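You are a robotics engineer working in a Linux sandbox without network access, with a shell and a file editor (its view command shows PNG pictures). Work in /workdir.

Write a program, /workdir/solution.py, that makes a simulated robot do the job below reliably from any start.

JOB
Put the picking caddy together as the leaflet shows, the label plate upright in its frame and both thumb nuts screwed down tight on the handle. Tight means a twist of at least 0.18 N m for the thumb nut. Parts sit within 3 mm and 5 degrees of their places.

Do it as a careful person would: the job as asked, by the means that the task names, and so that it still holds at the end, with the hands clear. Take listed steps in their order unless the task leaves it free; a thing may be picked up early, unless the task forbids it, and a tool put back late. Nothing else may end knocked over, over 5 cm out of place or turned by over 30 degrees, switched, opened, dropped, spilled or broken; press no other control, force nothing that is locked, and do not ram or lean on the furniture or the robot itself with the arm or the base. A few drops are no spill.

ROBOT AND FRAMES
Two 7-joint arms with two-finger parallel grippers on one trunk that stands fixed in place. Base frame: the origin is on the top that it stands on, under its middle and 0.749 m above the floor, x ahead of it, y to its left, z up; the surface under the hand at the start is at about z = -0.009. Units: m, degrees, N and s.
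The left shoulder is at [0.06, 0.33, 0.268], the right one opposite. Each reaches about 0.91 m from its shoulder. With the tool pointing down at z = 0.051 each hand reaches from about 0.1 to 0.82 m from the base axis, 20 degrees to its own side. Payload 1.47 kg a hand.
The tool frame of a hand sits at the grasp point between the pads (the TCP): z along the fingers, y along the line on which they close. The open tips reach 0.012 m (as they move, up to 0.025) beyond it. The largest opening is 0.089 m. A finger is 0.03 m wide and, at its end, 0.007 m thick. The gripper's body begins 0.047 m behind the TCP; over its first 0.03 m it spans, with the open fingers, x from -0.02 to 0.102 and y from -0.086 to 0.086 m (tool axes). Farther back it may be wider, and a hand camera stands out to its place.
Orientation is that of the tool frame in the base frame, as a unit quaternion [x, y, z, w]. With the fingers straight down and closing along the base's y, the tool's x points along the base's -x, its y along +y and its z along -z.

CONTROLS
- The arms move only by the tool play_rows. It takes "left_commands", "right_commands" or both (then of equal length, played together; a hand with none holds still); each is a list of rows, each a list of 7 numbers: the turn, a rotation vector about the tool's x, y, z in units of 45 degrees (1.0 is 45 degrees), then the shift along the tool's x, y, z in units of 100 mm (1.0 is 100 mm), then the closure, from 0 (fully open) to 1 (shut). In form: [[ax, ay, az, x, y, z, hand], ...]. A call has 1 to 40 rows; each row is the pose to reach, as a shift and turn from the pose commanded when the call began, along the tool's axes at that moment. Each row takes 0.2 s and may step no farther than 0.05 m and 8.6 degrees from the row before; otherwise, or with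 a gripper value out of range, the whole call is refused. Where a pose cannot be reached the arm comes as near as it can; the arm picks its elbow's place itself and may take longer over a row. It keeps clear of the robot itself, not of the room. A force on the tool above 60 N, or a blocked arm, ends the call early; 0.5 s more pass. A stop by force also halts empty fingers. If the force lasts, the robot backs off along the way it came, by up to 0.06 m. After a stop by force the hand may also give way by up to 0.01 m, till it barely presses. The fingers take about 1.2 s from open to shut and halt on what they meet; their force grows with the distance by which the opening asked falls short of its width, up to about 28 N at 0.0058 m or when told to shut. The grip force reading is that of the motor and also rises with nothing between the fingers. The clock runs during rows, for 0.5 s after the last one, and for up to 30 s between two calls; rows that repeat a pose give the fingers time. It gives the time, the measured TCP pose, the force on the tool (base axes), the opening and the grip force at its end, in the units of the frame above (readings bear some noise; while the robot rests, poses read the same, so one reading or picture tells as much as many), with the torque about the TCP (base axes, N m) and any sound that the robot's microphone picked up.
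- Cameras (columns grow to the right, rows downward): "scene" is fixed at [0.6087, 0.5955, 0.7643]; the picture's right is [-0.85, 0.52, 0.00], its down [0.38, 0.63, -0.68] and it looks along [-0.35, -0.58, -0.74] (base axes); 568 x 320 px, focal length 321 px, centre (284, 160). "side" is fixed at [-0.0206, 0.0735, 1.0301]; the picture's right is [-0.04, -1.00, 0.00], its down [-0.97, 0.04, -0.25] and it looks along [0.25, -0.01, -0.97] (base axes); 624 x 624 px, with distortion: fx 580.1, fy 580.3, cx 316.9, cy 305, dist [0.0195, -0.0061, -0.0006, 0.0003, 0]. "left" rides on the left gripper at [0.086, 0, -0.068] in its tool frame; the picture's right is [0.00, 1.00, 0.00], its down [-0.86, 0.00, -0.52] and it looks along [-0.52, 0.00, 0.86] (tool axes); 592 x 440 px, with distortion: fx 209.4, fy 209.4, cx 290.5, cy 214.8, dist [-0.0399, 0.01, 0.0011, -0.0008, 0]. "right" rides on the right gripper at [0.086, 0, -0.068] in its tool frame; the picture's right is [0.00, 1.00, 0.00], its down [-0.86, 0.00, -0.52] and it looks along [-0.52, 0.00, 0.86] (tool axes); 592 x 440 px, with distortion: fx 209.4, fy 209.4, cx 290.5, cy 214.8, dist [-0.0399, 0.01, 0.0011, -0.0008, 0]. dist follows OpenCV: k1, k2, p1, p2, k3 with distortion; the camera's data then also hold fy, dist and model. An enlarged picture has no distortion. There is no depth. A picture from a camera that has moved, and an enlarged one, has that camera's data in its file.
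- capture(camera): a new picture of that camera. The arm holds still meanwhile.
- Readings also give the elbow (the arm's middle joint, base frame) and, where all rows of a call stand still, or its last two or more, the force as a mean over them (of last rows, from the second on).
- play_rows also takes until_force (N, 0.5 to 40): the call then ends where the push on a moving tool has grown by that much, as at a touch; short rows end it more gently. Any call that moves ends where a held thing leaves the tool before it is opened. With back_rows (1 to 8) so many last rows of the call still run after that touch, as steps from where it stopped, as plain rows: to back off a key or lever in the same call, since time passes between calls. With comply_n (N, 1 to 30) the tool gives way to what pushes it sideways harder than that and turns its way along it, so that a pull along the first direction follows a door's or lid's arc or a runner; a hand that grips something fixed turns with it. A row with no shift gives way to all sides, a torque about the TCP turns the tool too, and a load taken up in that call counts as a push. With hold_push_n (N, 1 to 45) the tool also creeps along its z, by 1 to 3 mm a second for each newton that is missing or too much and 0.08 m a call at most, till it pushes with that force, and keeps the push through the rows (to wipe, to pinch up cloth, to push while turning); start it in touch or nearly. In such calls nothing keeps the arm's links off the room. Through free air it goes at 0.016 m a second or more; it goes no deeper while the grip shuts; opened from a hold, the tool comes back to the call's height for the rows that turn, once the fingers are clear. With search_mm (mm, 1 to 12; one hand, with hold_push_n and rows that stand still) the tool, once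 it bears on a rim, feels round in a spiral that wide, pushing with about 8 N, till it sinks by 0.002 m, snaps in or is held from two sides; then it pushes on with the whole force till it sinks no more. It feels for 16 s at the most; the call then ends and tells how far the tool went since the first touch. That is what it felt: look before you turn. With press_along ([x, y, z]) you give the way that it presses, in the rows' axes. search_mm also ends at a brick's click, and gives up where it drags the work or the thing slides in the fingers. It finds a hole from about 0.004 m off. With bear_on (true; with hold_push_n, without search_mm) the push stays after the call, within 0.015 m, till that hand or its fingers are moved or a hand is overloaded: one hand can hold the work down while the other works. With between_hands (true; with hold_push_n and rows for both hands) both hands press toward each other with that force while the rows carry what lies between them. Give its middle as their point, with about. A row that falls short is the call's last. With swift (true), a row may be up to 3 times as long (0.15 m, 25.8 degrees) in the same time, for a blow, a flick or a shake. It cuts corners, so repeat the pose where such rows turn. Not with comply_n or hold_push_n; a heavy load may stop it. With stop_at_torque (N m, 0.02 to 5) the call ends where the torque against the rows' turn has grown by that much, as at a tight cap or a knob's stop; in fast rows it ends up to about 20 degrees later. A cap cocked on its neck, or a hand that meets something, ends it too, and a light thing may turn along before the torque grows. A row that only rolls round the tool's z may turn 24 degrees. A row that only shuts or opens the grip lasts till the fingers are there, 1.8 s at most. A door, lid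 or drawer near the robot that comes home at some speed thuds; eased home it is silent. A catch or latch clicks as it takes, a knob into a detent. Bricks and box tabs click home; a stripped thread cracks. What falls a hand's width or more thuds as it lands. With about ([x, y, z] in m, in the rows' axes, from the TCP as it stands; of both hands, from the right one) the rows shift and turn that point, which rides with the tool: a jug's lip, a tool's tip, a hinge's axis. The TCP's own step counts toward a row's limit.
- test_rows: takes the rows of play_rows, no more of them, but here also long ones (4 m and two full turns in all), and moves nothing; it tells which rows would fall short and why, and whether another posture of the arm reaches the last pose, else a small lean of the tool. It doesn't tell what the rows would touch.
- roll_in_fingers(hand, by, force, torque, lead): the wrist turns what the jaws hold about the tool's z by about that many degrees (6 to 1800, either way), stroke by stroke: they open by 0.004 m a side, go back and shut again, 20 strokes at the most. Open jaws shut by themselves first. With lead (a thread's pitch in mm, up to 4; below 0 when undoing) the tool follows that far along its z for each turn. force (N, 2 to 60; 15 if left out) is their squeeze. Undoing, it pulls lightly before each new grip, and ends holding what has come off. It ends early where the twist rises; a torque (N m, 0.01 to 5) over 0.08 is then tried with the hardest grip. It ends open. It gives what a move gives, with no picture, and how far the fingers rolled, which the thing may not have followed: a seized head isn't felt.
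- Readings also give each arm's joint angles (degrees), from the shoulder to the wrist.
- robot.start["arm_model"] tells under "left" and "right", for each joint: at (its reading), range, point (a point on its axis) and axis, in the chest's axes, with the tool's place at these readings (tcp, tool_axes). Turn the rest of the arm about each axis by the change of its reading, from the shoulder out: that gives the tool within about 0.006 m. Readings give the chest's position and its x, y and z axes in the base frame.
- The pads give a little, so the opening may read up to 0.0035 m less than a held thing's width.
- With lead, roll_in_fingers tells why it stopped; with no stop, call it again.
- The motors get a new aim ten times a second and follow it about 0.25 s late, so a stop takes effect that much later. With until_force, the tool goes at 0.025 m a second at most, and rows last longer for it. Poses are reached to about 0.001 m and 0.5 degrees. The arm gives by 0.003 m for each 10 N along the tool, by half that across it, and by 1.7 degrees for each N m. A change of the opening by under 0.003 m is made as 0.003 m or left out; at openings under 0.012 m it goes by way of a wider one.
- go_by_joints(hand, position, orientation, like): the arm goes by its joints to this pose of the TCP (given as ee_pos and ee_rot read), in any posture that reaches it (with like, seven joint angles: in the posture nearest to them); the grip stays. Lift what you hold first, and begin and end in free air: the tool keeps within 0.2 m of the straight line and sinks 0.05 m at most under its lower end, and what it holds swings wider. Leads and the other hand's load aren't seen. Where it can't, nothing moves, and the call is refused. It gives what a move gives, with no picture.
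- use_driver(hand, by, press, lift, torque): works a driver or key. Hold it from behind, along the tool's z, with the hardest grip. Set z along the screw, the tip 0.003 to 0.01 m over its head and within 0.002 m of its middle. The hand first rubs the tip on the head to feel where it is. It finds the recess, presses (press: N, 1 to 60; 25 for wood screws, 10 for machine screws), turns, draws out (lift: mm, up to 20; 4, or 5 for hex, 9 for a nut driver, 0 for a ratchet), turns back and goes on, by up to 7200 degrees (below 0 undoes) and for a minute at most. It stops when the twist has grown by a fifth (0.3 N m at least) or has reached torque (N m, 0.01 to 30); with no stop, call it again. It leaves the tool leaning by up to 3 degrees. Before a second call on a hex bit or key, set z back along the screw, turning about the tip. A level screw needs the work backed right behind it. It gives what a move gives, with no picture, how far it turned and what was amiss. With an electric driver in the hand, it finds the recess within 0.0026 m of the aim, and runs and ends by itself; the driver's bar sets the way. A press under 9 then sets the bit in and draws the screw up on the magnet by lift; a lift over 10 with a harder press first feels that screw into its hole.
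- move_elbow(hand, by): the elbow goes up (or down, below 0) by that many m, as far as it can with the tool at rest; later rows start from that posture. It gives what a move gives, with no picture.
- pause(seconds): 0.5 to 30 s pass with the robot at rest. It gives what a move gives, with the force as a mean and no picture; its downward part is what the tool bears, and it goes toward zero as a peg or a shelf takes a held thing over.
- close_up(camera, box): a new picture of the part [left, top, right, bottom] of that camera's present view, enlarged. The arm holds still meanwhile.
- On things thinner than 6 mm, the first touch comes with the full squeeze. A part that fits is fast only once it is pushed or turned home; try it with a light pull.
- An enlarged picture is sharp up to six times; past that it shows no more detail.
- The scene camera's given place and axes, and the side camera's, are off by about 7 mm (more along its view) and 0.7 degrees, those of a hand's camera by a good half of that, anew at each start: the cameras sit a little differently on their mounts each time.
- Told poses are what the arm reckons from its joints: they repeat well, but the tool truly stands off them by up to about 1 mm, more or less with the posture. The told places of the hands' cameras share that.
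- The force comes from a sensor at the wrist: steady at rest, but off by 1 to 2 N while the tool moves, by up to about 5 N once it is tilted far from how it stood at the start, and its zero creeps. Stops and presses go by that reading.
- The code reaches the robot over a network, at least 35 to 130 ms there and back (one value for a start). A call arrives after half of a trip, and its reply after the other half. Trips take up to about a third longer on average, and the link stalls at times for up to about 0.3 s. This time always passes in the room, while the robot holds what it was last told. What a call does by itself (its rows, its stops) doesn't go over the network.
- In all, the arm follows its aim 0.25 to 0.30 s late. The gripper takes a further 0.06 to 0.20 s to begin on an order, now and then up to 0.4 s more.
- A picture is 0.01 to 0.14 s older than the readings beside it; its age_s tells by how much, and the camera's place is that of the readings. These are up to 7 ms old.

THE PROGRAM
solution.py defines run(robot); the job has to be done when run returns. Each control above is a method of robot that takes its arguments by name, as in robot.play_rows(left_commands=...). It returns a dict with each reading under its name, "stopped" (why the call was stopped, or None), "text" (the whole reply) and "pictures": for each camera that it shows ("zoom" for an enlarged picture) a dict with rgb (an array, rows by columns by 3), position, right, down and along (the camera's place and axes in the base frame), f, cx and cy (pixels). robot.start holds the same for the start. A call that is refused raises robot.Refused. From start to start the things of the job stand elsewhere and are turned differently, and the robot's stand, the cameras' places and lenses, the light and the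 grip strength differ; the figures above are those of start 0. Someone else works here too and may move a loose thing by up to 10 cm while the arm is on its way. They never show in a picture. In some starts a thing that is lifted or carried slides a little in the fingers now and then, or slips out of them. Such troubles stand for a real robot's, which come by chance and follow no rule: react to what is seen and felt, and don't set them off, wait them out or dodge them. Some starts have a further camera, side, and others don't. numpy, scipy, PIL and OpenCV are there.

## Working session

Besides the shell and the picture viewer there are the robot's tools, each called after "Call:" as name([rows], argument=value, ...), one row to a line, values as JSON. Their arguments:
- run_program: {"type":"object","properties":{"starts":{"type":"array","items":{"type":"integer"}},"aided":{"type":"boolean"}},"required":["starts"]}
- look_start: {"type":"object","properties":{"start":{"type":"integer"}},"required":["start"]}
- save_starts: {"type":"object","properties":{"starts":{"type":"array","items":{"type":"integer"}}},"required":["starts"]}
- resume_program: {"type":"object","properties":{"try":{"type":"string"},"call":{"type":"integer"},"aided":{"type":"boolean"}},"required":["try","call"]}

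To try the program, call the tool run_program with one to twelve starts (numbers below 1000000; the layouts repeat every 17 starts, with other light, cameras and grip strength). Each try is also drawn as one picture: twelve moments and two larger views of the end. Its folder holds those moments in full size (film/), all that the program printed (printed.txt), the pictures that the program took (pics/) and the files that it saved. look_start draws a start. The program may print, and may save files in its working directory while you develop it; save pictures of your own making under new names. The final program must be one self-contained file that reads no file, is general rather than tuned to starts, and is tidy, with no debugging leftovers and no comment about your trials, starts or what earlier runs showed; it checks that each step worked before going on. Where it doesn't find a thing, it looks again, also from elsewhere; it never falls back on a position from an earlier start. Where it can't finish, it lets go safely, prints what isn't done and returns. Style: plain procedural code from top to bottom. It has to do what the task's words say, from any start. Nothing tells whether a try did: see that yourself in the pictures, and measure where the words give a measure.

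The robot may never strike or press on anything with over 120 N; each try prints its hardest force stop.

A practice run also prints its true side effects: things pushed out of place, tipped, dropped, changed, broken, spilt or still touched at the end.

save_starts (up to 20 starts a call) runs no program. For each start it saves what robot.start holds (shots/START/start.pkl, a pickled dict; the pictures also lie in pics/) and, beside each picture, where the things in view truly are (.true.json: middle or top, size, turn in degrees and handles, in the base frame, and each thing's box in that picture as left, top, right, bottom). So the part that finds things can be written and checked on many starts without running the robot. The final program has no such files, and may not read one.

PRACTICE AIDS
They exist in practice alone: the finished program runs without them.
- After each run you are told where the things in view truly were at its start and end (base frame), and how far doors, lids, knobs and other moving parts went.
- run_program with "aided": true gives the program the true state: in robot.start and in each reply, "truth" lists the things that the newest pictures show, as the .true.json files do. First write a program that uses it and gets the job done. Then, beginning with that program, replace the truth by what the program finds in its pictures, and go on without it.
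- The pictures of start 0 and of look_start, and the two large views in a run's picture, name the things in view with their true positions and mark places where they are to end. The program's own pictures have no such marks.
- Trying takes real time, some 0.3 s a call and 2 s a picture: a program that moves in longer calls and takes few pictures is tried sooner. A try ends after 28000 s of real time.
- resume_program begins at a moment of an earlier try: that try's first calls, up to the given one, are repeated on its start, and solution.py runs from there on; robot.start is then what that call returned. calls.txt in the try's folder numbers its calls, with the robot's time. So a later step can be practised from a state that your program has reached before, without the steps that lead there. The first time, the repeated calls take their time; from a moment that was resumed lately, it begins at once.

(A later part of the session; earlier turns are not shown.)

```bash
cd /workdir && cat src/40_plan.py
```

```text
# ---------------------------------------------------------------- planning the ways

def raised(pose, height):
    return shift(z=height) @ pose


def obstacles(job, *ignored):
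    things = [thing for thing in job.things if not thing.lost and all(thing is not other for other in ignored)]
    return job.fixtures + [part for thing in things for part in moved(thing.pose, thing.shape.boxes)]


def hand_now(job, hand):
    return moved(tool(job, hand), hand_boxes(job.reading[hand + "_width"]))


def surroundings(job, hand, *ignored):
    """The obstacles and the other hand."""
    return obstacles(job, *ignored) + hand_now(job, OTHER[hand])


def clearance(boxes, others, enough=0.05):
    """The gap that two sets of boxes leave at least."""
    (a, half_a), (b, half_b) = (map(np.array, zip(*group)) for group in (boxes, others))
    between = (a[:, None] - b)[..., :3, 3]
    spans = [np.einsum("nij,nj->ni", np.abs(pose[:, :3, :3]), half) for pose, half in ((a, half_a), (b, half_b))]
    i, j = np.nonzero((np.abs(between) - spans[0][:, None] - spans[1]).max(-1) < enough)
    axes_a, axes_b = a[i, :3, :3], b[j, :3, :3]
    across = np.cross(axes_a[..., None], axes_b[..., None, :], axis=1).reshape(-1, 3, 9)
    axes = unit(np.concatenate([axes_a, axes_b, across + 1e-9], -1).swapaxes(1, 2))
    gaps = (np.abs(axes @ between[i, j, :, None]) - np.abs(axes @ axes_a) @ half_a[i, :, None]
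            - np.abs(axes @ axes_b) @ half_b[j, :, None])
    return gaps.max(1).min(initial=enough)


def detours(job, hand, start, end):
    """Lists of points by which to carry a thing round the open tub rather than across it, best first."""
    x, y, _ = placed(inv(job.tub.pose), end[:3, 3])
    around = placed(job.tub.pose, [(0.125, y, 0), (0.125, 0.17, 0), (x, 0.17, 0), (-0.125, 0.17, 0),
                                   (-0.125, y, 0), (-0.125, -0.17, 0), (x, -0.17, 0), (0.125, -0.17, 0)])
    options = [around[np.array([k + 3 * way, k + way, k])[-count:] % 8]
               for k, (way, count) in product((0, 2, 4, 6), [(1, 1), (1, 2), (-1, 2), (1, 3), (-1, 3)])]

    def cost(via):
        stops = np.array([pose[:3, 3] for pose in [start] + arc(hand, start, end, via)])
        points = np.linspace(stops[:-1], stops[1:], 20, axis=1).reshape(-1, 3)
        over_tub = np.all(np.abs(placed(inv(job.tub.pose), points)[:, :2]) < [0.1, 0.14], 1)
        return np.hypot(*np.diff(points[:, :2], axis=0).T) @ (1 + 5 * over_tub + 3 * (points[:, 0] < 0.2))[1:]

    direct = cost(())
    return [via for via in sorted(options, key=cost)[:2] if cost(via) < direct - 0.05]


def gap_along(path, boxes, room, enough):
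    return min(clearance(moved(pose, boxes), room, enough) for pose in [path[0]] + subdivide(path[0], path[1:], 0.015))


def climb(hand, pose, height, boxes, room):
    """Two poses by which a hand rises: straight at first, then away from the columns and the end of its reach."""
    away = min((pose[:2, 3] - column for column in SHOULDER.values()), key=np.linalg.norm)
    inward, rise = SHOULDER[hand] - pose[:2, 3], max(height - pose[2, 3], 0)
    aside = (unit(away) * max(0.18 - np.linalg.norm(away), 0)
             + unit(inward) * max(np.linalg.norm(inward) + 0.46 * height - 0.76, 0))
    top = shift(*aside, rise) @ pose
    bends = [raised(pose, lift) for lift in np.arange(15 * MM, rise, 15 * MM) if aside.any()]
    clear = (bend for bend in bends if gap_along([bend, top], boxes, room, 6 * MM) > 5 * MM)
    return [next(clear, raised(pose, rise)), top]


def routes(job, hand, start, end, body, load, room, vias=()):
    """Paths up, round the shoulder and down on which a hand's body and its load stay clear of the room."""
    tight = []
    for via, height in product([*vias, ()], (0.13, 0.17, 0.21, 0.27, 0.37)):
        up, down = (climb(hand, pose, job.table + height, body + load, room) for pose in (start, end))
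        across = arc(hand, up[1], down[1], via)
        gap = gap_along(up[1:] + across, body + load, room, 12 * MM)
        if gap > 1 * MM and gap_along([end] + down, body, room, 1 * MM) > 0:
            stops = [start] + up + across + [down[0], end]
            path = [b for a, b in zip(stops, stops[1:-1]) if not np.allclose(a, b, atol=1e-4)] + [end]
            if gap < 12 * MM:
                tight.insert(0, path)
            else:
                yield path
    yield from tight


def in_reach(job, hand, path, by_any_way=False):
    try:
        text = job.robot.test_rows(**as_rows(job, hand, path))["text"]
    except job.robot.Refused:
        return False
    if "every row is in reach" not in text: note("reach", hand, len(path), text[:260].replace("\n", " "))  # DEBUG
    return "every row is in reach" in text or by_any_way and "no clear posture" not in text


def load_of(job, hand):
    """The boxes of what a hand holds, in its own frame."""
    return moved(inv(job.held.grasp.pose), job.held.shape.boxes) if job.held and job.held.hand == hand else []


def way_to(job, hand, end):
    """A free path for a hand that its arm can follow, or None."""
    load = load_of(job, hand)
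    vias = detours(job, hand, job.aim[hand], end) if load and job.held.kind not in ("partition", "handle") else []
    paths = routes(job, hand, job.aim[hand], end, hand_boxes(job.reading[hand + "_width"]), load,
                   surroundings(job, hand, load and job.held), vias)
    return next((path for path in paths if in_reach(job, hand, path)), None)


def back_off(job, hand):
    """Move a hand out of a tight spot step by step: to where it has the most room, then back the way it came."""
    load = load_of(job, hand)
    boxes, room = hand_boxes(job.reading[hand + "_width"]) + load, surroundings(job, hand, load and job.held)
    near = [shift(*step) @ job.aim[hand] for step in product((0, -0.03, 0.03), (0, -0.03, 0.03), (0.03, 0.005))]
    near.sort(key=lambda pose: -clearance(moved(pose, boxes), room))
    for poses in [near] + [[pose] for pose in job.trail[hand][:-15:-1]]:
        least = min(clearance(moved(job.aim[hand], boxes), room), 2 * MM) - 1 * MM
        for pose in poses:
            if gap_along([job.aim[hand], pose], boxes, room, 2 * MM) > least and in_reach(job, hand, [pose]):
                play(job, hand, subdivide(job.aim[hand], [pose], 0.02), until_force=10)
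                print("  backoff", len(poses))  # DEBUG
                yield pose
                break


def travel(job, hand, end):
    """Go to a pose by a free way, and feel the way down among the things."""
    path = way_to(job, hand, end) or next(filter(None, (way_to(job, hand, end) for _ in back_off(job, hand))), None)
    if path is None:
        raise Setback("there is no free way")
    if end[2, 3] < job.table + 0.125 and len(path) > 1:
        follow(job, hand, path[:-1])
        follow(job, hand, [end], until_force=10)
    else:
        follow(job, hand, path)


def park(job, hand):
    if hand not in job.parked:
        travel(job, hand, parked(hand))
        raise_elbow(job, hand)
        job.parked.add(hand)


def raise_hands(job):
    """Take the hands up from where they start, turn their wrists toward the middle of their range, and park them."""
    job.aim = {hand: tool(job, hand) for hand in HANDS}
    for hand in HANDS:
        up = raised(job.aim[hand], max(0.32 - job.aim[hand][2, 3], 0))
        follow(job, hand, [up, up @ turn(z=job.reading[hand + "_joint angles"][6] * SIDE[hand] / 3)])
        park(job, hand)


def take_turn(job, hand, opening):
    """Clear the way for an empty hand, and set its fingers at a height from which they can rise freely."""
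    if not job.held:
        park(job, OTHER[hand])
    job.parked.discard(hand)
    if job.opening[hand] != opening:
        body, room = hand_boxes(job.opening[hand]), obstacles(job)
        for height in job.table + np.array([0.13, 0.21, 0.31]):
            bend, top = climb(hand, job.aim[hand], height, body, room)
            if gap_along([top, raised(top, 0.15)], hand_boxes(opening), room, 6 * MM) > 5 * MM:
                break
        if job.aim[hand][2, 3] < height - 10 * MM:
            follow(job, hand, [bend, top])
        grip(job, hand, opening)
    raise_elbow(job, hand)


def strain(hand, pose):
    """How awkward a pose is for an arm."""
    points = placed(pose, [(0, 0, -0.25), (0, 0, 0), MOUNT[:3, 3]])
    radius, bearing, _, spin = to_polar(hand, pose @ shift(z=-0.25))[:4]
    crowding = 0.22 - np.hypot(*(points[:, :2] - SHOULDER[OTHER[hand]]).T).min()
    return ((max(0.27 - radius, radius - 0.6, 0) / 0.055) ** 2 + (max(crowding, 0) / 0.04) ** 2
            + ((spin - 180) / 135) ** 6 + (max(abs(bearing - 20 * SIDE[hand]) - 90, 0) / 10) ** 3)


# ---------------------------------------------------------------- choosing grasps

def grasps(shape):
    """Tool poses that hold a shape, in its frame. A pitched finger's leading corner goes as deep as the bite."""
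    for place, yaw, pitch in product(shape.holds, (0, 180), (0, 8, -8, 18, -18, 30, -30, 42, -42, 52, -52)):
        if pitch == 0 or place.bite > 10 * MM:
            corner = 15 * MM * np.sign(pitch)
            pose = (place.anchor @ turn(z=yaw) @ shift(corner * min(abs(pitch) / 45 - 1, 0), 0, place.bite)
                    @ turn(y=pitch) @ shift(corner, 0, -tip_reach(place.width)))
            yield altered(place, pose=pose, cost=place.cost + abs(pitch) / 8)


def poised(thing, grasp, gap=20 * MM):
    """The tool pose from which the fingers go straight into a grasp."""
    return thing.pose @ grasp.pose @ shift(z=-grasp.bite - gap)


def cramp(pose, opening, room):
    """A cost for the lack of room round a hand."""
    gap = clearance(moved(pose, hand_boxes(opening)), room, 5 * MM)
    return (5 * MM - gap) / (2 * MM) if gap > 1 * MM else np.inf


def repeats(thing, pose):
    """How often a tool pose has been tried for a thing."""
    return sum(np.allclose(pose, other, atol=0.02) for other in thing.tried)


def pick_options(job, thing):
    """The costs, hands and grasps with which a thing can be taken or is held."""
    options = [(0.0, thing.hand, thing.grasp)] if thing.hand else []
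    for hand in [hand for hand in HANDS if hand != thing.hand and thing.measured]:
        room = surroundings(job, hand, thing) if thing.hand else obstacles(job, thing)
        for grasp in grasps(thing.shape):
            pose = thing.pose @ grasp.pose
            cost = grasp.cost + strain(hand, pose) + 0.3 * (hand in job.parked) + 3 * (1 + pose[2, 2]) ** 2
            cost += sum(2 * (grasp.anchor is other.anchor) + 4 * np.allclose(grasp.pose, other.pose, atol=0.01)
                        for other in thing.missed)
            if pose[2, 2] < 0.2 and cost < 20:
                options.append((cost + cramp(pose, grasp.opening, room), hand, grasp))
    return sorted((option for option in options if option[0] < 20), key=lambda option: option[:2])


def turned(thing, pose):
    """The poses in which a thing looks the same."""
    return [pose @ turn(z=yaw) for yaw in range(0, 360, thing.shape.period)]


def setting_costs(hand, grasp, goals, room):
    """The costs and poses of those goals at which a hand can set a thing."""
    costs = [(strain(hand, goal @ grasp.pose), goal) for goal in goals if (goal @ grasp.pose)[2, 2] < -0.6]
    return [(cost + cramp(goal @ grasp.pose, grasp.opening, room), goal) for cost, goal in costs if cost < 15]


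def seating_costs(job, thing, seat, hand, grasp, room):
    """The same for its seat. That needs a grasp from the top, and for a nut one along its axis."""
    from_top = grasp.pose[2, 2] < (-0.999 if thing.kind == "nut" else -0.7)
    return setting_costs(hand, grasp, turned(thing, job.tub.pose @ seat) if from_top else [], room)


def standing(job, room):
    """The obstacles other than the table."""
    return [(centre, half) for centre, half in room if centre[2, 3] > job.table - 0.02]


def free_places(job, thing, room):
    """The costs and poses of places on the table, between the arms, to set a thing down; a fallen nut any way up."""
    def crowding(pose):
        gap = clearance(moved(pose, thing.shape.boxes), standing(job, room), 0.08)
        return apart(pose, thing.pose)[0] + 1.5 * abs(pose[1, 3]) - 3 * gap + 10 * max(40 * MM - gap, 0) / MM

    poses = sorted((shift(x, y, job.table) @ turn(z=yaw) for x in np.arange(0.26, 0.5, 0.04)
                    for y in np.arange(-0.48, 0.5, 0.04) for yaw in range(0, thing.shape.period, 90)), key=crowding)[:2]
    places = [(0, pose) for pose in poses]
    if thing.kind == "nut" and thing.pose[2, 2] < 0.8:
        places.append((17, poses[0] @ shift(z=16 * MM) @ DOWN))
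        for yaw in range(0, 360, 45):
            pose = poses[0] @ turn(z=yaw) @ shift(z=13.4 * MM) @ turn(y=90) @ turn(z=22.5) @ inv(middle(thing.shape))
            retakes = [cost for grasp in grasps(thing.shape)
                       if grasp.pose[2, 2] < -0.6 and (pose @ grasp.pose)[2, 2] < -0.75
                       for hand in HANDS for cost, _ in setting_costs(hand, grasp, [pose], room)]
            places.append((7 + min(retakes + [8]), pose))
    return places


def meeting_costs(job, hand, grasp, onward, room):
    """The costs and poses at which a hand can hold a thing out for the other to take with one of the onward grasps."""
    body = moved(grasp.pose, hand_boxes(grasp.opening))
    roomy = ((cost, other) for cost, other in onward if cramp(other.pose, other.opening, body) < 1)
    cost, second = next(roomy, (0, None))
    options = []
    for y, yaw, lean in product((-0.2, 0, 0.2), (-35, 0, 35), (0, -40)) if second else ():
        a, b = grasp.pose[:3, 2], second.pose[:3, 2]
        pose, between = np.eye(4), a + b - 0.01 * grasp.pose[:3, 0]
        pose[:3, :3] = Rotation.align_vectors([SIDE[hand] * Y, -Z], [b - a, between])[0].as_matrix()
        pose = shift(0.36, y, 0.21) @ turn(z=yaw) @ turn(y=lean) @ pose @ shift(*-grasp.anchor[:3, 3])
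        over_tub = max(0.22 - abs(y - job.tub.pose[1, 3]), 0) / 0.1
        options.append((cost + over_tub + (abs(yaw) - lean) / 70 + strain(OTHER[hand], pose @ second.pose)
                        + cramp(pose @ second.pose, second.opening, room) + strain(hand, pose @ grasp.pose)
                        + cramp(pose @ grasp.pose, grasp.opening, room), pose))
    return [(cost, pose, second) for cost, pose in sorted(options, key=lambda option: option[0])[:4]]


def carry_options(job, thing, seat):
    """The ways to get a thing on: to its seat, to a better place on the table, or to the other hand."""
    room, options, onward = obstacles(job, thing), [], {}
    for hand in HANDS:
        costs = [(grasp.cost + min([cost for cost, _ in seating_costs(job, thing, seat, hand, grasp, room)] + [9]),
                  grasp) for grasp in grasps(thing.shape)]
        onward[hand] = sorted(costs, key=lambda option: option[0])[:60]
    least = min(onward[hand][0][0] for hand in HANDS)
    places = [] if thing.shape.foot or thing.threaded else free_places(job, thing, room)
    for cost, hand, grasp in pick_options(job, thing)[:50]:
        ends = [("table", extra + later + least + 5, goal, None) for later, place in places
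                for extra, goal in setting_costs(hand, grasp, turned(thing, place), room)]
        if thing.measured:
            ends += [("seat", *end, None) for end in seating_costs(job, thing, seat, hand, grasp, room)]
        if thing.kind != "nut":
            ends += [("hand", extra + 10, *rest)
                     for extra, *rest in meeting_costs(job, hand, grasp, onward[OTHER[hand]], room)]
        for purpose, extra, goal, second in ends:
            extra += repeats(thing, goal @ grasp.pose) * (1 if purpose == "seat" else 5)
            options.append(SimpleNamespace(cost=cost + extra, hand=hand, grasp=grasp, goal=goal,
                                           purpose=purpose, second=second))
    return sorted((option for option in options if option.cost < 45), key=lambda option: option.cost)


def plan_carry(job, thing, seat):
    """The best of the ways to get a thing on that the arm can follow, or None."""
    ways, room = {}, obstacles(job, thing)
    for plan in carry_options(job, thing, seat)[:400]:
        hand, grasp = plan.hand, plan.grasp
        start, key = thing.pose @ grasp.pose, (hand, id(grasp))
        if key not in ways and hand != thing.hand:
            take_turn(job, hand, grasp.opening)
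            way = way_to(job, hand, poised(thing, grasp))
            ways[key] = way + [start] if way and in_reach(job, hand, way + [start]) else None
        if ways.get(key, []) is not None:
            load = moved(inv(grasp.pose), thing.shape.boxes)
            onward = islice(routes(job, hand, start, plan.goal @ grasp.pose, hand_boxes(grasp.width), load, room), 3)
            if thing.hand == OTHER[hand] or any(in_reach(job, hand, ways.get(key, []) + path) for path in onward):
                thing.tried.append(plan.goal @ grasp.pose)
                print(" plan", thing.kind, hand, "%s%.1f" % (plan.purpose, plan.cost), to_polar(hand, start).round(2), to_polar(hand, plan.goal @ grasp.pose).round(2), len(ways), grasp.width, (grasp.anchor[:3, 3] * 1e3).round())  # DEBUG
                return plan
    return None


# ---------------------------------------------------------------- choosing a way to push

def hemmed_in(thing, pose, around):
    """How hard it is to get at a thing that lies in a pose."""
    above = shift(*(pose @ middle(thing.shape))[:3, 3]) @ DOWN
    return (min(strain(hand, above @ turn(z=yaw)) for hand, yaw in product(HANDS, (0, 90, 180, 270)))
            + (30 * MM - clearance(moved(pose, thing.shape.boxes), around, 30 * MM)) / (8 * MM))


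def push_steps(job, thing):
    """The costs and shifts along the table that nothing bars."""
    around, boxes = standing(job, obstacles(job, thing)), thing.shape.boxes
    least = min(clearance(moved(thing.pose, boxes), around), 0) - 1.5 * MM
    for angle, distance in product(range(0, 360, 15), (0.03, 0.06, 0.1)):
        step = shift(*distance * turn(z=angle)[:2, 0])
        if gap_along([thing.pose, step @ thing.pose], boxes, around, 1 * MM) > least:
            yield hemmed_in(thing, step @ thing.pose, around) + 10 * distance, step


def push_starts(job, thing, step):
    """The costs and poses of shut fingers just behind a thing or on top of a lying plate, and whether on top."""
    way, centre = unit(step[:3, 3]), (thing.pose @ middle(thing.shape))[:3, 3]
    spokes = centre - placed(thing.pose, thing.shape.edges[:, :3])
    x, y, z = centre - way * ((spokes[np.abs(spokes @ np.cross(way, Z)) < 20 * MM] @ way).max() + 5 * MM)
    ahead = turn(z=np.degrees(np.arctan2(way[1], way[0])))
    back, top = shift(x, y, max(z - 12 * MM, job.table)) @ ahead, shift(*centre + 2 * MM * Z) @ ahead
    for spin, lean, rake in product((0, 90, 180, 270), (0, 20, -20, 35, -35, 50, -50), (0, 15, -15, -35)):
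        attitude = turn(y=rake) @ turn(x=lean) @ turn(z=spin) @ DOWN
        corners = placed(attitude, list(product((-15 * MM, 15 * MM), (-6.5 * MM, 6.5 * MM), [tip_reach(0)])))
        lowest = corners[corners[:, 2] < corners[:, 2].min() + 1 * MM].mean(0)
        cost = (abs(lean) + abs(rake)) / 15 + (spin % 180 == 0)
        yield cost, back @ shift(-corners[:, 0].max(), *-lowest[1:]) @ attitude, False
        if thing.shape.foot and abs(thing.pose[2, 1]) > 0.85 and cost < 2.5:
            yield cost + 3, top @ shift(*-lowest) @ attitude, True


def behind(pose):
    return raised(pose, 5 * MM) @ shift(z=-25 * MM)


def plan_push(job, thing):
    """A hand, the poses between which it can push a thing into the open, and whether from on top; or None."""
    room, body, options = standing(job, obstacles(job, thing)), hand_boxes(0), []
    for outcome, step in push_steps(job, thing):
        for hand, (cost, pose, on_top) in product(HANDS, push_starts(job, thing, step)):
            cost += max(strain(hand, pose), strain(hand, step @ pose)) + 5 * repeats(thing, pose)
            if cost < 15:
                options.append((outcome + cost + cramp(pose, 0, room), hand, pose, step @ pose, on_top))
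    options = (option for option in sorted(options, key=lambda option: option[0])
               if option[0] < 45 and gap_along(option[2:4], body, room, 2 * MM) > 1 * MM)
    for _, hand, start, end, on_top in islice(options, 300):
        take_turn(job, hand, 0)
        way = in_reach(job, hand, [start], by_any_way=True) and way_to(job, hand, behind(start))
        if way and in_reach(job, hand, way + [raised(start, 5 * MM), raised(start, -3 * MM), end, behind(end)]):
            thing.tried.append(start)
            print(" nudge", thing.kind, hand, round(_, 1), to_polar(hand, start).round(2), (end - start)[:2, 3].round(3), on_top)  # DEBUG
            return hand, start, end, on_top
    return None
```

```bash
cd /workdir && cat src/50_look.py src/27_find.py src/28_fallen.py
```

```text
# ---------------------------------------------------------------- looking

def snapshot(job, hand, part=None):
    if part is None:
        picture = job.robot.capture(camera=hand)["pictures"][hand]
    else:
        picture = job.robot.close_up(camera=hand, box=part)["pictures"]["zoom"]
    view = make_view(picture, tool(job, hand), job.reading[hand + "_width"], job.correction[hand]); view.call = note("view"); return view  # DEBUG
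    return make_view(picture, tool(job, hand), job.reading[hand + "_width"], job.correction[hand])


def close_views(job, hand, points, width=200):
    """Enlarged pictures, each of so many pixels of the hand camera's view, that cover the points."""
    lens, pose, views = job.lens[hand], tool(job, hand), []
    points = placed(lens.tool @ inv(pose), points)
    pixels = project(lens, points[in_sight(lens, points)])
    size, full = np.array([width, width * 3 // 4]), np.array(lens.rgb.shape[1::-1])
    while len(pixels) > 3 and len(views) < 4:
        centres = np.vstack([pixels, pixels.mean(0)])
        covered = pixels[max(np.all(np.abs(pixels[:, None] - centres) < 0.45 * size, -1).T, key=sum)]
        corner = np.clip((covered.min(0) + covered.max(0) - size) / 2, 0, full - size).astype(int)
        views.append(snapshot(job, hand, np.r_[corner, corner + size].tolist()))
        pixels = pixels[np.any((pixels < corner) | (pixels > corner + size), 1)]
    return views


def camera_over(x, y, z, yaw, pitch):
    """The tool pose that brings a hand camera to a place."""
    return shift(x, y, z) @ turn(z=yaw) @ DOWN @ turn(y=pitch) @ shift(*-MOUNT[:3, 3])


def survey(job, hand, height):
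    """Pictures of a hand's side of the table from high up, with the camera turned many ways."""
    take_turn(job, hand, WIDEST)
    views = []
    for x, y, yaw, pitch in [(0.25, 0.62, 200, 10), (0.33, 0.50, 110, 15), (0.38, 0.42, 50, 15),
                             (0.42, 0.36, 180, 20), (0.40, 0.28, 290, 20), (0.32, 0.16, 270, 25),
                             (0.27, 0.12, 200, 0), (0.30, 0.07, 120, 20), (0.33, 0.05, 20, 15)]:
        path = way_to(job, hand, camera_over(x, y * SIDE[hand], height, yaw * SIDE[hand], pitch))
        if path:
            follow(job, hand, path)
            views.append(snapshot(job, hand))
    return views


def find_things(job, views):
    """List the things of the job. Those that the views don't show are marked as lost."""
    job.things, middle = [], np.zeros(2)
    for kind, count, low, high in [("tub", 1, (0.12, -0.5), (0.5, 0.5)), ("leaflet", 1, (0.1, -0.5), (0.5, 0.5)),
                                   ("divider", 4, (-0.1, 0.13), (0.2, 0.48)), ("label", 1, (-0.18, 0.14), (0.1, 0.4)),
                                   ("partition", 1, (-0.05, -0.42), (0.25, -0.15)),
                                   ("handle", 1, (-0.35, -0.58), (0.42, 0.3)), ("nut", 2, (-0.35, -0.58), (0.42, 0.3))]:
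        poses = find(SHAPES[kind], views, middle + low, middle + high, job.table, obstacles(job), count)
        for k in range(count):
            pose = poses[k] if k < len(poses) else shift(*middle + np.add(low, high) / 2)
            job.things.append(SimpleNamespace(
                kind=kind, shape=SHAPES[kind], pose=pose, rested=pose, lost=k >= len(poses),
                hand=None, seated=False, threaded=False, tight=False, measured=True, tried=[], missed=[]))
            print("found", kind, pose[:3, 3].round(4), round(heading(pose), 1), "LOST" * (k >= len(poses)))  # DEBUG
        middle = job.things[0].pose[:2, 3]
    job.tub = job.things[0]
    if job.tub.pose[0, 0] < 0:
        job.tub.pose = job.tub.pose @ turn(z=180)


def take_stock(job):
    """Calibrate both hand cameras, and find the things, the table's height and the plates' stands."""
    views = []
    for hand in HANDS:
        own = survey(job, hand, 0.40)
        job.correction[hand] = calibrate(own)
        for view in own:
            view.pose = view.pose @ job.correction[hand]
        job.lens[hand] = own[0]
        views += own
    find_things(job, views)
    if any(thing.lost for thing in job.things):
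        find_things(job, views + survey(job, "right", 0.37) + survey(job, "left", 0.37))
    if job.tub.lost:
        raise Setback("the tub is not to be seen")
    found = [thing for thing in job.things if not thing.lost]
    job.table = np.median([thing.pose[2, 3] - thing.shape.foot for thing in found]) - 0.3 * MM
    job.fixtures += moved(shift(z=job.table), [TABLE]) + moved(job.tub.pose, [WALL])
    print("table", round(job.table, 4), np.round([(t.pose[2, 3] - t.shape.foot - job.table) * 1e3 for t in found], 1))  # DEBUG
    for thing in found:
        thing.pose[2, 3] = job.table + thing.shape.foot
        if thing.shape.foot:
            length, width = {"partition": (25, 20), "divider": (30, 24), "label": (19, 19)}[thing.kind]
            job.fixtures += moved(thing.pose, [box(-length, length, s * 3, s * width, -5, 15) for s in (-1, 1)])


def best_fit(job, thing, views, freedom, pivot=np.eye(4), tries=8):
    """Fit a thing from several guesses within its freedom; the later ones are mixed with the best fit so far.

    Tells whether the views bear it out, and if so keeps its pose."""
    boxes = obstacles(job, thing) + (hand_now(job, thing.hand)[:-2] if thing.hand else [])
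    chance, guess, fits = np.random.default_rng(0), np.zeros(6), []
    while len(fits) < tries:
        pose, support = fit(thing.shape.edges, thing.pose, views, freedom, boxes, pivot=pivot, guess=guess)
        fits.append((pose, support, colour_share(thing.shape, pose, views, boxes) if views else 0))
        pose, support, share = max(fits, key=lambda result: result[1] * (1 + result[2]))
        guess, step = chance.uniform(-freedom, freedom), inv(thing.pose @ pivot) @ pose @ pivot
        if len(fits) >= 20:
            guess = np.choose(chance.integers(3, size=6), [guess, np.r_[step[:3, 3], np.radians(twist(step))], 0])
    print("  refit", thing.kind, "held" if thing.hand else "", len(views), ((inv(thing.pose @ pivot) @ pose @ pivot)[:3, 3] * 1e3).round(1), twist(inv(thing.pose @ pivot) @ pose @ pivot).round(1), round(support, 2), round(share, 2))  # DEBUG
    note("refit", thing.kind, thing.hand, [view.call for view in views], thing.pose, pose, job.tub.pose, boxes, freedom, pivot)  # DEBUG
    if support > 0.25 and support * share > 0.15:
        thing.pose = pose
    return thing.pose is pose


def look_at(job, hand, *things):
    return [view for thing in things for view in close_views(job, hand, placed(thing.pose, thing.shape.edges[:, :3]))]


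def look_twice(job, hand, *things):
    """Close pictures from where a hand is and, for the depth, from a step to its side."""
    views, here, body = look_at(job, hand, *things), job.aim[hand], hand_boxes(job.opening[hand])
    room = surroundings(job, hand)
    for y, z in product((0.05, -0.05, 0.025, -0.025), (-0.015, -0.04)):
        there = here @ shift(0, y, z)
        if gap_along([here, there], body, room, 3 * MM) > 2 * MM and in_reach(job, hand, [there]):
            follow(job, hand, [there], 0.02)
            views += look_at(job, hand, *things)
            follow(job, hand, [here], 0.02)
            break
    return views


def viewpoints(hand, eye, point, room):
    """Tool poses, well clear of the room, from which a hand's camera sees a point from a place; easiest first."""
    options, body = [], hand_boxes(WIDEST)
    for yaw, pitch in product(range(0, 360, 30), (-20, 0, 20, 40)):
        pose = camera_over(*eye, yaw, pitch)
        x, y, z = placed(inv(pose @ MOUNT), point)
        cost = strain(hand, pose) + (x / z / 0.5) ** 2 + ((y / z + 0.3) / 0.3) ** 2 + abs(pitch) / 40
        if cost < 8 and gap_along([pose, raised(pose, 0.1)], body, room, 16 * MM) > 15 * MM:
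            options.append((cost, pose))
    return [pose for _, pose in sorted(options, key=lambda option: option[0])[:4]]


def look_round(job, point, spread, height):
    """Pictures of what lies round a point, from above and from three or four sides."""
    points = point + spread * np.array(list(product((-1, 0, 1), (-1, 0, 1), [0])))
    eyes = [point + height * np.r_[(0.35 if angle % 90 else 0.65) * turn(z=angle)[:2, 0], 1]
            for angle in (45, 135, 225, 315, 0, 90, 270, 180)]
    poses = {hand: [viewpoints(hand, eye, point, obstacles(job)) for eye in eyes] for hand in HANDS}
    views, visited = [], set()
    for hand in sorted(HANDS, key=lambda hand: 3 * (hand in job.parked) - sum(map(len, poses[hand][:4]))):
        take_turn(job, hand, WIDEST)
        for k in sorted(set(range(len(eyes))) - visited):
            path = len(visited) < 4 and next(filter(None, (way_to(job, hand, pose) for pose in poses[hand][k])), None)
            if path and not try_path(job, hand, path):
                views += close_views(job, hand, points, int(np.clip(750 * spread / height, 150, 400)))
                visited.add(k)
        if len(visited) >= 3:
            break
    return views


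def search(job, thing):
    """Find a thing that has fallen or was moved: near its last place, then all over. Tells whether it did."""
    loose = [other for other in job.things if other.kind in ("handle", "nut") and not other.seated]
    shape, centre, boxes, found = thing.shape, middle(thing.shape), obstacles(job, thing, *loose), []
    taken = [other.pose for other in job.things if other.kind == thing.kind and not other.lost]
    last = np.r_[(thing.pose @ centre)[:2, 3], job.table]
    tiles = placed(job.tub.pose, list(product((-0.18, 0.07, 0.32), (-0.5, -0.25, 0, 0.25, 0.5), [0])))
    for point in [last] + sorted(tiles, key=lambda tile: np.linalg.norm(tile - last)):
        views = look_round(job, point, 0.17, 0.32)
        guesses = [thing.rested] + find_fallen(shape, views, point, 0.18, boxes, taken) if views else []
        likely = ranked(shape, guesses, views, boxes, taken)
        note("search", thing.kind, [view.call for view in views], point, job.table, boxes, job.tub.pose, taken, likely)  # DEBUG
        print("  search", point.round(2), len(views), [round(m, 2) for m, _ in likely[:3]])  # DEBUG
        for pose in [pose for merit, pose in likely[:1] if merit > 0.33]:
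            views = look_round(job, (pose @ centre)[:3, 3], 0.8 * shape.edges[:, 0].max(), 0.26) or views
            flips = [pose @ centre @ turn(y=angle) @ inv(centre) for angle in (0, 90, 180, 270)]
            flips = ranked(shape, flips, views, boxes, taken)
            found += sorted(flips, key=lambda flip: -flip[0] * (1 + chamfer_support(shape, flip[1], views, boxes)))[:1]
            note("verify", thing.kind, [view.call for view in views], boxes, flips)  # DEBUG
            print("  verify", (pose @ centre)[:3, 3].round(3), len(views), [round(m, 2) for m, _ in flips[:2]])  # DEBUG
        if any(merit > 0.45 for merit, _ in found):
            break
    merit, pose = max(found, key=lambda entry: entry[0], default=(0, None))
    if merit > 0.3:
        thing.pose, thing.lost, thing.measured = pose, False, True
        print("  located", "(%.2f,%.2f,%.2f)t%.0f/%.2f" % (*(pose @ centre)[:3, 3], np.degrees(np.arccos(pose[2, 2])), merit))  # DEBUG
    return not thing.lost


# ---------------------------------------------------------------- finding things

def likeness(colour, rgb):
    """How well pixels go with the name of a colour, from 0 to 1."""
    r, g, b = np.moveaxis(rgb + 4, -1, 0)
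    most = np.maximum(np.maximum(r, g), b)
    grey = np.minimum(np.minimum(r, g), b) / most
    first, second = {"green": (g / r - 1.2, g / b - 1.0), "dark": (grey - 0.5 - most / 800, 1 - most / 165),
                     "light": (grey - 0.62, most / 80 - 1), "yellow": (0.25 - np.abs(g / r - 0.93), 0.7 - grey),
                     "orange": (0.8 - g / r, 0.6 - grey)}[colour]
    return np.clip(0.5 + 5 * np.minimum(first, second), 0, 1)


def traits(image, colour):
    """For each pixel the direction of its edge (as a doubled angle) and its likeness to a colour."""
    dx, dy = np.gradient(image, axis=(0, 1))
    xx, xy, yy = (np.einsum("ijk,ijk->ij", a, b) for a, b in ((dx, dx), (dx, dy), (dy, dy)))
    size = xx + yy + (3 + 0.05 * image[..., 1]) ** 2
    return np.dstack([(xx - yy) / size, 2 * xy / size, likeness(colour, image)])


def plan_view(views, grid, colour):
    """The traits that the views agree on in a level plane."""
    total, weights = 0, 0.3
    for view in views:
        steep = -unit(grid[::4, ::4] - view.pose[:3, 3])[..., 2]
        weight = in_sight(view, grid[::4, ::4], STAND, 4 * MM) * np.clip(2.5 * steep - 1.2, 0, 1)
        if weight.any():
            weight = cv2.resize(weight, grid.shape[1::-1])[..., None]
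            total = total + weight * traits(sample(view.image, project(view, grid)), colour)
            weights = weights + weight
    return cv2.GaussianBlur((0 * grid + total / weights).astype(np.float32), (0, 0), 0.8)


def colour_share(shape, pose, views, boxes):
    """How well the views show a shape's colour at its spots and, where they face them, not at its blanks."""
    def colours(view, points):
        return sample(view.image, project(view, points))[in_sight(view, points, boxes)]

    spots = np.concatenate([colours(view, placed(pose, shape.spots)) for view in views])
    blanks = np.zeros((0, 3))
    for view in views if len(shape.blanks) else ():
        points = outline(view, shape.blanks, pose, boxes, facing=0.8)[1]
        blanks = np.vstack([blanks, colours(view, points)]) if len(points) else blanks
    good, bad = (likeness(shape.colour, found).sum() / (len(found) + 1) for found in (spots, blanks))
    return good * min(1.5 * (1 - bad), 1)


def find(shape, views, low, high, table, boxes, count):
    """The best poses of a shape between two corners of the table, clear of the boxes."""
    cell, level = 2 * MM, table + shape.foot + shape.level
    edges = shape.edges[(np.abs(shape.edges[:, 2] - shape.level) < 2 * MM) & (np.abs(shape.edges[:, 5]) < 0.1)]
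    rim = int(np.hypot(*shape.edges[:, :2].T).max() / cell) + 2
    axes = [np.arange(a - rim * cell, b + rim * cell, cell) for a, b in zip(low, high)]
    grid = np.stack(np.meshgrid(*axes, [level], indexing="ij"), -1)[:, :, 0]
    plan = plan_view(views, grid, shape.colour)
    scores = np.full(np.array(plan.shape[:2]) - 2 * rim, -9.0)
    yaws = np.zeros_like(scores)
    for yaw in np.arange(0, shape.period, 130 / rim):
        pattern = np.zeros((2 * rim + 1, 2 * rim + 1, 3), np.float32)
        (i, j), (k, m) = (np.round(placed(turn(z=yaw), points)[:, :2] / cell + rim).astype(int).T
                          for points in (edges[:, :3], shape.spots))
        x, y, _ = placed(turn(z=yaw), edges[:, 3:6]).T
        np.add.at(pattern, (i, j), np.c_[y * y - x * x, -2 * x * y, 0 * x] / len(i))
        np.add.at(pattern, (k, m, 2), 0.3 / len(k))
        score = cv2.matchTemplate(plan, pattern, cv2.TM_CCORR)
        yaws[score > scores] = yaw
        scores = np.maximum(scores, score)
    peaks, found = [], []
    for _ in range(count + 12):
        i, j = np.unravel_index(np.argmax(scores), scores.shape)
        cv2.circle(scores, (int(j), int(i)), 10, -9, -1)
        peaks.append(shift(*grid[i + rim, j + rim, :2], table + shape.foot) @ turn(z=yaws[i, j]))
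    for peak in [peak for peak in peaks if clearance(moved(peak, shape.boxes), boxes) > 0][:count + 3]:
        pose, support = fit(shape.edges, peak, views, leeway(8, 8, 4, 0, 0, 5), boxes, (8, 5, 3, 1.5, 0.8))
        share = colour_share(shape, pose, views, boxes)
        CANDIDATES.append((pose, 0, support, share))  # DEBUG
        if support > 0.3 and share > 0.35 and clearance(moved(pose, shape.boxes), boxes) > 2 * MM:
            found.append((support * share, pose))
    best = []
    for _, pose in sorted(found, key=lambda entry: -entry[0]):
        if all(apart(pose, other)[0] > 20 * MM for other in best):
            best.append(pose)
    return best[:count]
CANDIDATES = []  # DEBUG


def clues(view, shape, boxes):
    """An enlarged picture's traits, with wide patches of the colour toned down, and how deep the sight is free."""
    pixels = np.stack(np.meshgrid(*(np.arange(1.5, size, 4) for size in view.rgb.shape[1::-1])), -1)
    points = placed(view.pose, np.insert((pixels - view.centre) / view.focal, 2, 1, -1))
    depth = free_sight(view, points.reshape(-1, 3), boxes, 2 * MM).reshape(points.shape[:2]).astype(np.float32)
    layers = traits(view.image, shape.colour)
    width = int(5 * shape.edges[:, 0].max() * view.focal[0] / view.pose[2, 3])
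    layers[..., 2] *= 1.2 - 0.8 * cv2.blur(layers[..., 2], (width, width))
    return layers, cv2.resize(depth, view.rgb.shape[1::-1], interpolation=cv2.INTER_NEAREST)


def rate(shape, poses, views, layers):
    """Score many poses of a shape by the edges and the colour that the views have there."""
    edges = shape.edges[::len(shape.edges) // 45]
    spots = np.c_[shape.spots, np.tile(np.r_[X, Z, -Z, 0], (len(shape.spots), 1))]
    samples = np.vstack([edges, spots]).T.astype(np.float32)
    total = count = 0
    for view, layer in zip(views, layers):
        local = (inv(view.pose) @ poses)[:, :3].astype(np.float32).swapaxes(0, 1)
        x, y, z = local[..., :3] @ samples[:3] + local[..., 3:]
        dx, dy, dz = local[..., :3] @ samples[3:6]
        z = np.maximum(z, 1 * MM)
        dx, dy = dx - x * dz / z, dy - y * dz / z
        length = np.sqrt(dx * dx + dy * dy + 0.01)
        dx, dy = dx / length, dy / length
        eye = -(local[..., :3] * local[..., 3:]).sum(0)
        facing = np.maximum(*(eye @ face - (samples[:3] * face).sum(0) for face in (samples[6:9], samples[9:12]))) > 0
        u, v = (offset * float(view.focal[0]) / z + float(centre)
                for offset, centre in zip((x - samples[12] * dy, y + samples[12] * dx), view.centre))
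        cosine, sine, colour, depth = cv2.split(cv2.remap(layer, u, v, cv2.INTER_NEAREST))
        value = cosine * (dx * dx - dy * dy) - 2 * sine * dx * dy
        value[:, len(edges):] = colour[:, len(edges):]
        seen = facing & (z < depth + 4 * MM)
        total, count = total + value * seen, count + seen.astype(np.float32)
    edge, colour = (total[:, part].sum(1) / (count[:, part] + 0.15 * len(views)).sum(1)
                    for part in (slice(len(edges)), slice(len(edges), None)))
    return (edge + 0.1) * (colour + 0.2)


def middle(shape):
    return shift(*(shape.edges[:, :3].min(0) + shape.edges[:, :3].max(0)) / 2)


def scatter(places, turns):
    poses = np.tile(np.eye(4), (len(places), 1, 1))
    poses[:, :3, 3], poses[:, :3, :3] = places, turns.as_matrix()
    return poses


def plausibility(shape, pose, boxes, taken):
    """From 1 for a pose that rests on something to 0 for one that floats, is sunk in or is a like thing's."""
    centre = middle(shape)
    if any(apart(pose @ centre, other @ centre)[0] < 10 * MM for other in taken):
        return 0
    return np.clip(1.25 - abs(clearance(moved(pose, shape.boxes), boxes)) / (16 * MM), 0, 1)


def find_fallen(shape, views, point, spread, boxes, taken):
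    """Likely poses of a shape that lies any way round near a point on the table: many guesses, improved by chance."""
    chance, centre, count = np.random.default_rng(0), middle(shape), 90000
    hull = placed(inv(centre), shape.edges[::5, :3]).T
    strides = 8 * MM / np.r_[1, 1, 1, np.sqrt((hull ** 2).sum(0) - hull ** 2).max(1)]

    def lowest(poses):
        return (poses[:, 2, :3] @ hull).min(1) + poses[:, 2, 3] - point[2]

    angles = chance.uniform(0, 360, (count, 3))
    angles[:count // 2, 1:] = chance.choice([(90, 0), (90, 0), (0, 0), (180, 0)], count // 2)
    places = point + chance.uniform(-spread, spread, (count, 3))
    poses = scatter(places, Rotation.from_euler("ZXY", angles, degrees=True))
    poses[:, 2, 3] += 0.08 * chance.random(count) ** 4 - lowest(poses)
    found = [clues(view, shape, boxes) for view in views]
    for blur, kept, rounds in ((4, 20000, 12), (3, 5000, 40), (1.5, 1200, 80)):
        layers = [np.dstack([cv2.GaussianBlur(layer, (0, 0), blur) * np.float32([blur, blur, 2]) / 2, depth])
                  for layer, depth in found]
        scores = np.concatenate([rate(shape, part @ inv(centre), views, layers) for part in np.array_split(poses, 10)])
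        for pose in taken:
            scores[np.linalg.norm((poses - pose @ centre)[:, :3, 3], axis=1) < 10 * MM] = 0
        best = np.argsort(-scores)[:kept]
        poses, scores = poses[best], scores[best]
        for _ in range(rounds):
            steps = chance.normal(0, strides, (kept, 6)) * (chance.random((kept, 6)) < 0.5)
            steps *= chance.uniform(0.1, blur / 3, (kept, 1))
            others = poses @ scatter(steps[:, :3], Rotation.from_rotvec(steps[:, 3:]))
            others[:, 2, 3] -= np.minimum(lowest(others), 0)
            ratings = rate(shape, others @ inv(centre), views, layers)
            poses[ratings > scores] = others[ratings > scores]
            scores = np.maximum(scores, ratings)
    likely = []
    while scores.any() and len(likely) < 20:
        pose = poses[np.argmax(scores)]
        cosines = np.abs((poses * pose)[:, :3, :3].sum(1))
        alike = (cosines[:, 2] if shape.period < 90 else cosines.min(1)) > 0.95
        scores[alike & (np.linalg.norm((poses - pose)[:, :3, 3], axis=1) < 8 * MM)] = 0
        neighbours = sum(apart(pose, other)[0] < 0.06 for other in likely)
        if neighbours < 5 and plausibility(shape, pose @ inv(centre), boxes, taken) > 0.4:
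            likely.append(pose)
    return [pose @ inv(centre) for pose in likely]


def ranked(shape, poses, views, boxes, taken):
    """Fit some poses freely. Gives their merits and the fitted poses, best first."""
    results, freedom = [], leeway(5, 5, 5, 8, 8, 8)
    for start in poses:
        pose, support = fit(shape.edges, start, views, freedom, boxes, (4, 3, 2, 1.2, 1), middle(shape))
        shown = np.mean([len(outline(view, shape.edges, pose, boxes)[0]) for view in views]) / len(shape.edges)
        merit = support * colour_share(shape, pose, views, boxes) * min(shown / 0.4, 1)
        results.append((merit * plausibility(shape, pose, boxes, taken), pose))
    return sorted(results, key=lambda result: -result[0])


def chamfer_support(shape, pose, views, boxes):
    """How well the views show the cut corners that mark a plate's lower edge."""
    slanted = shape.edges[np.abs(np.abs(shape.edges[:, 5]) - 0.707) < 0.01]
    poses = [fit(shape.edges, pose, [view], leeway(1, 1, 1), boxes, (1, 0.7, 0.4))[0] for view in views]
    return np.mean([fit(slanted, own, [view], leeway(), boxes, (0.4,))[1] for own, view in zip(poses, views)])
```

```bash
cd /workdir && cp -r src src_v9 && cat x5.py && python3 tb.py 039 400 2>/dev/null | head -30 && cat ed.py
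```

```text
_check_seat = check_seat
def check_seat(job, thing, seat):
    _check_seat(job, thing, seat)
    if thing.kind == "nut" and not hasattr(thing, "fooled"):
        thing.fooled = True
        a = (thing.rested[0, 3] * 1e5) % 360
        job.tub.pose = shift(*5 * MM * turn(z=a)[:2, 0]) @ job.tub.pose
        print("  FOOL", round(a))
== 039_start1 done 1 calls 175
  divi: 110@Lseat0 SLIPsv=(0.36,0.25,0.00)t107/0.76 [148] No hand can get at the divider.sv=(0.36,0.25,0.00)t107/0.70 [172] No hand can get at the divider. [175] Not done: divider, divider, divider, divider, label, handle, nut, nut
== 039_start4 done 9 calls 477
  hand: 286@Rseat7 H?0.24/0.9 DONE
== 039_start6 done 9 calls 1028
  divi: 183@Rseat0 SLIPsv=(0.38,0.08,0.00)t89/0.80 226@Rhand17p 249@Lseat4 DONE
  nut: 447@Rseat2f 486@Rseat4 520@Rseat4 573@Rseat5 623@Rseat7 676@Rseat5 743@Rseat6 803@Rseat5 870@Rseat6 926@Rseat7 DONE
== 039_start13 done 9 calls 513
  divi: 109@Lseat0 FORCE@130 DONE
== 039_start15 done 9 calls 481
== 039_start16 done 9 calls 527
  part: 69@Rseat0 SLIPsv=(0.32,0.01,0.03)t16/0.69 115@Lseat0 DONE
def sub(p,old,new,count=1):
    p='/workdir/src/'+p if '/' not in p else p
    s=open(p).read(); assert s.count(old)>=1,('missing',p,old[:60]); assert count!=1 or s.count(old)==1,('many',p,old[:60]); open(p,'w').write(s.replace(old,new))
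def fn(p,name,new):
    import re
    p='/workdir/src/'+p; s=open(p).read(); a=s.index('def %s('%name); m=re.search(r'\n\n\n(?=\S)',s[a:]); b=a+m.start() if m else len(s.rstrip('\n'))
    if new.strip(): open(p,'w').write(s[:a]+new.strip('\n')+s[b:])
    else: open(p,'w').write(s[:a-3]+s[b:])
```

```bash
cd /workdir && ls runs | tail -8 && ls runs/039_start1 && tail -30 runs/039_start1/printed.txt | cut -c1-200
```

```text
038_start6
038_start9
039_start1
039_start13
039_start15
039_start16
039_start4
039_start6
calls.txt
film
film.png
log.txt
notes.pkl
pics
printed.txt
rec.pkl
solution.py
[175] Not done: divider, divider, divider, divider, label, handle, nut, nut
```

View /workdir/runs/039_start1/film.png

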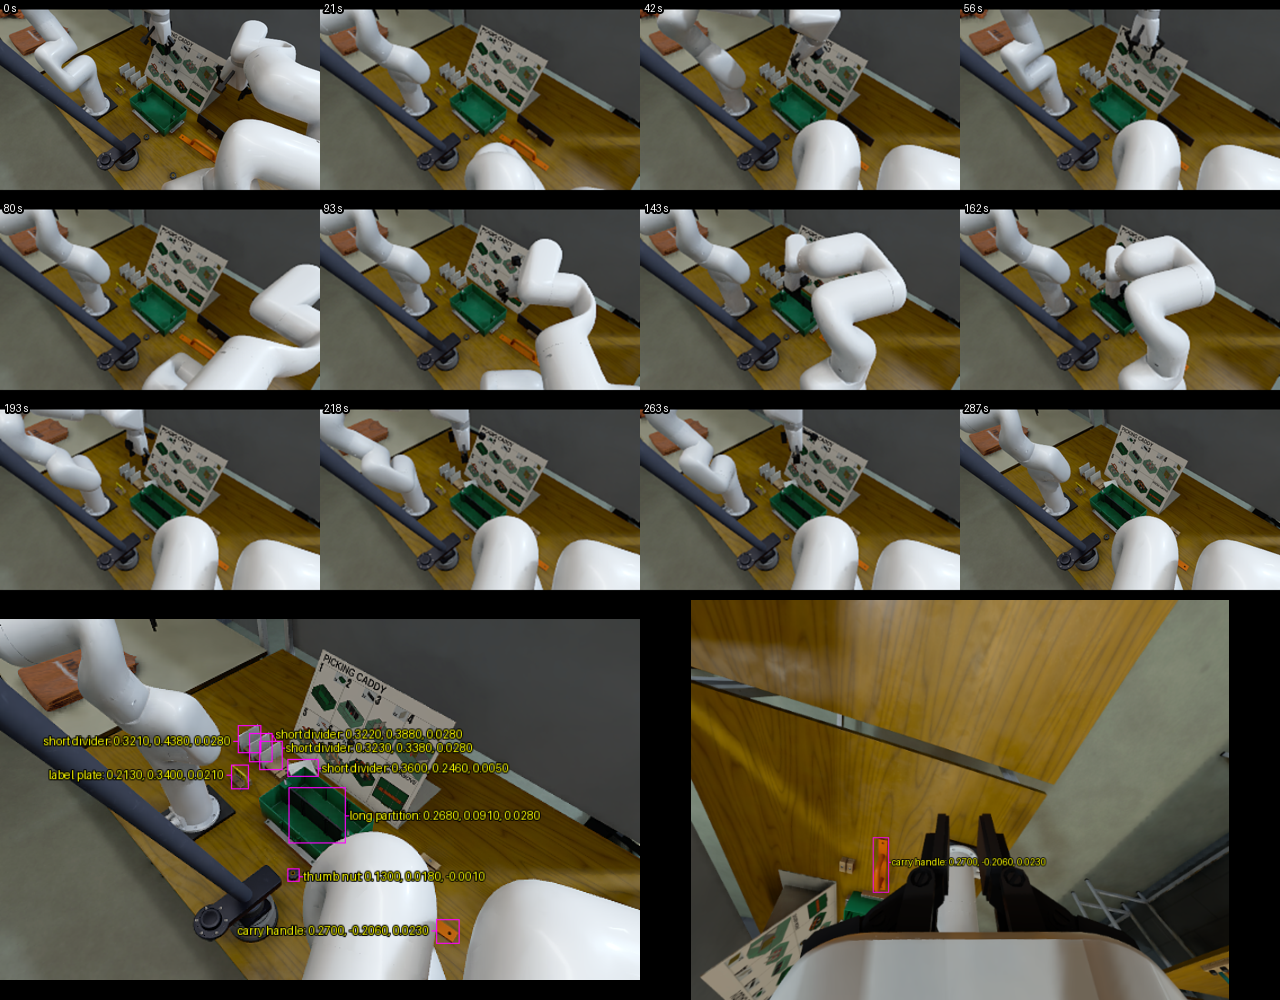

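```bash
cd /workdir && grep -n -B12 -A12 "\[130\]" runs/039_start13/log.txt | cut -c1-260
```

```text
20-[92]   spy hover [-0.2  0.1  0.5] tilt 0 in tub [ -1.4   0.2 128.6]
21-[93]   down [-0.1 -0.6  0.4] [-0.1, 0.4, 0.2] [-0.02, -0.03, 0.01]
22-[102]   refit partition  4 [ 1.2 -0.   0.4] [0.  0.  0.2] 0.66 0.9
23-[103]   spy in [-2.2  0.5  0.3] tilt 0 in tub [ 0.5 -1.  37.6]
24-[103] DONE partition
25-[109]  plan divider left seat0.3 [  0.29 -18.23   0.06 204.54   0.    -0.  ] [  0.43 -49.67   0.06 235.52  -0.    -0.  ] 1 0.003 [ 0.  0. 64.]
26-[117]   refit divider  2 [-0.8 -0.2 -0.7] [ 0.   0.  -0.6] 0.68 0.97
27-[119]   gripped 0.0027 [0.2, -0.6, 0.7] [-0.1  0.5 -0.3]
28-[125]   refit tub  3 [ 0.2  0.9 -0. ] [-0.  -0.  -0.1] 0.43 0.91
29-[127]   refit divider held 2 [-0.   0.1  0. ] [ 0. -0.  0.] 0.73 0.73
30-[128]   spy hover [ 1.   1.1 -1.1] tilt 0 in tub [ 41.2 -44.2 128.6]
31-[129]   down [ 0.2 -0.1 63.2] [-0.3, -0.2, 0.1] [0.02, -0.04, 0.01]
32:[130]    play  63.6 0.2 [-4.2, 2.8, 13.1] 0.0027 []
33:[130]   press [ 0.2 -0.3 -0.4] [-4.2, 2.8, 13.1]
34-[132]    play  4.6 0.4 [0.3, -0.6, 0.1] 0.0181 []
35-[137]   refit divider  2 [-0.  -0.3 -0.3] [0.  0.  0.3] 0.81 0.73
36-[138]   spy in [ 1.7  0.8 -1. ] tilt 0 in tub [ 41.3 -43.2  36.6]
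37-[138] DONE divider
38-[141]  plan divider left seat0.0 [  0.27  -8.67   0.06 194.25  -0.    -0.  ] [  0.39 -59.2    0.06 244.94  -0.    -0.  ] 1 0.003 [ 0.  0. 64.]
39-[149]   refit divider  2 [-0.3 -0.  -0.5] [0.  0.  0.2] 0.68 0.94
40-[151]   gripped 0.0027 [0.2, -0.1, 0.5] [-0.   0.  -0.1]
41-[158]   refit tub  4 [ 0.1  0.1 -0. ] [-0.  -0.   0.2] 0.55 0.95
42-[160]   refit divider held 2 [-0.  -0.6  0. ] [ 0. -0.  0.] 0.54 0.62
43-[161]   spy hover [-0.2  0.9  4.2] tilt 0 in tub [-39.3 -43.1 123.6]
44-[162]   down [ 0.7 -1.1  4.2] [-0.5, 0.1, 1.0] [0.02, -0.07, 0.0]
45-[169]   refit divider  2 [ 0.4 -0.5 -0.9] [0. 0. 0.] 0.88 0.86
```

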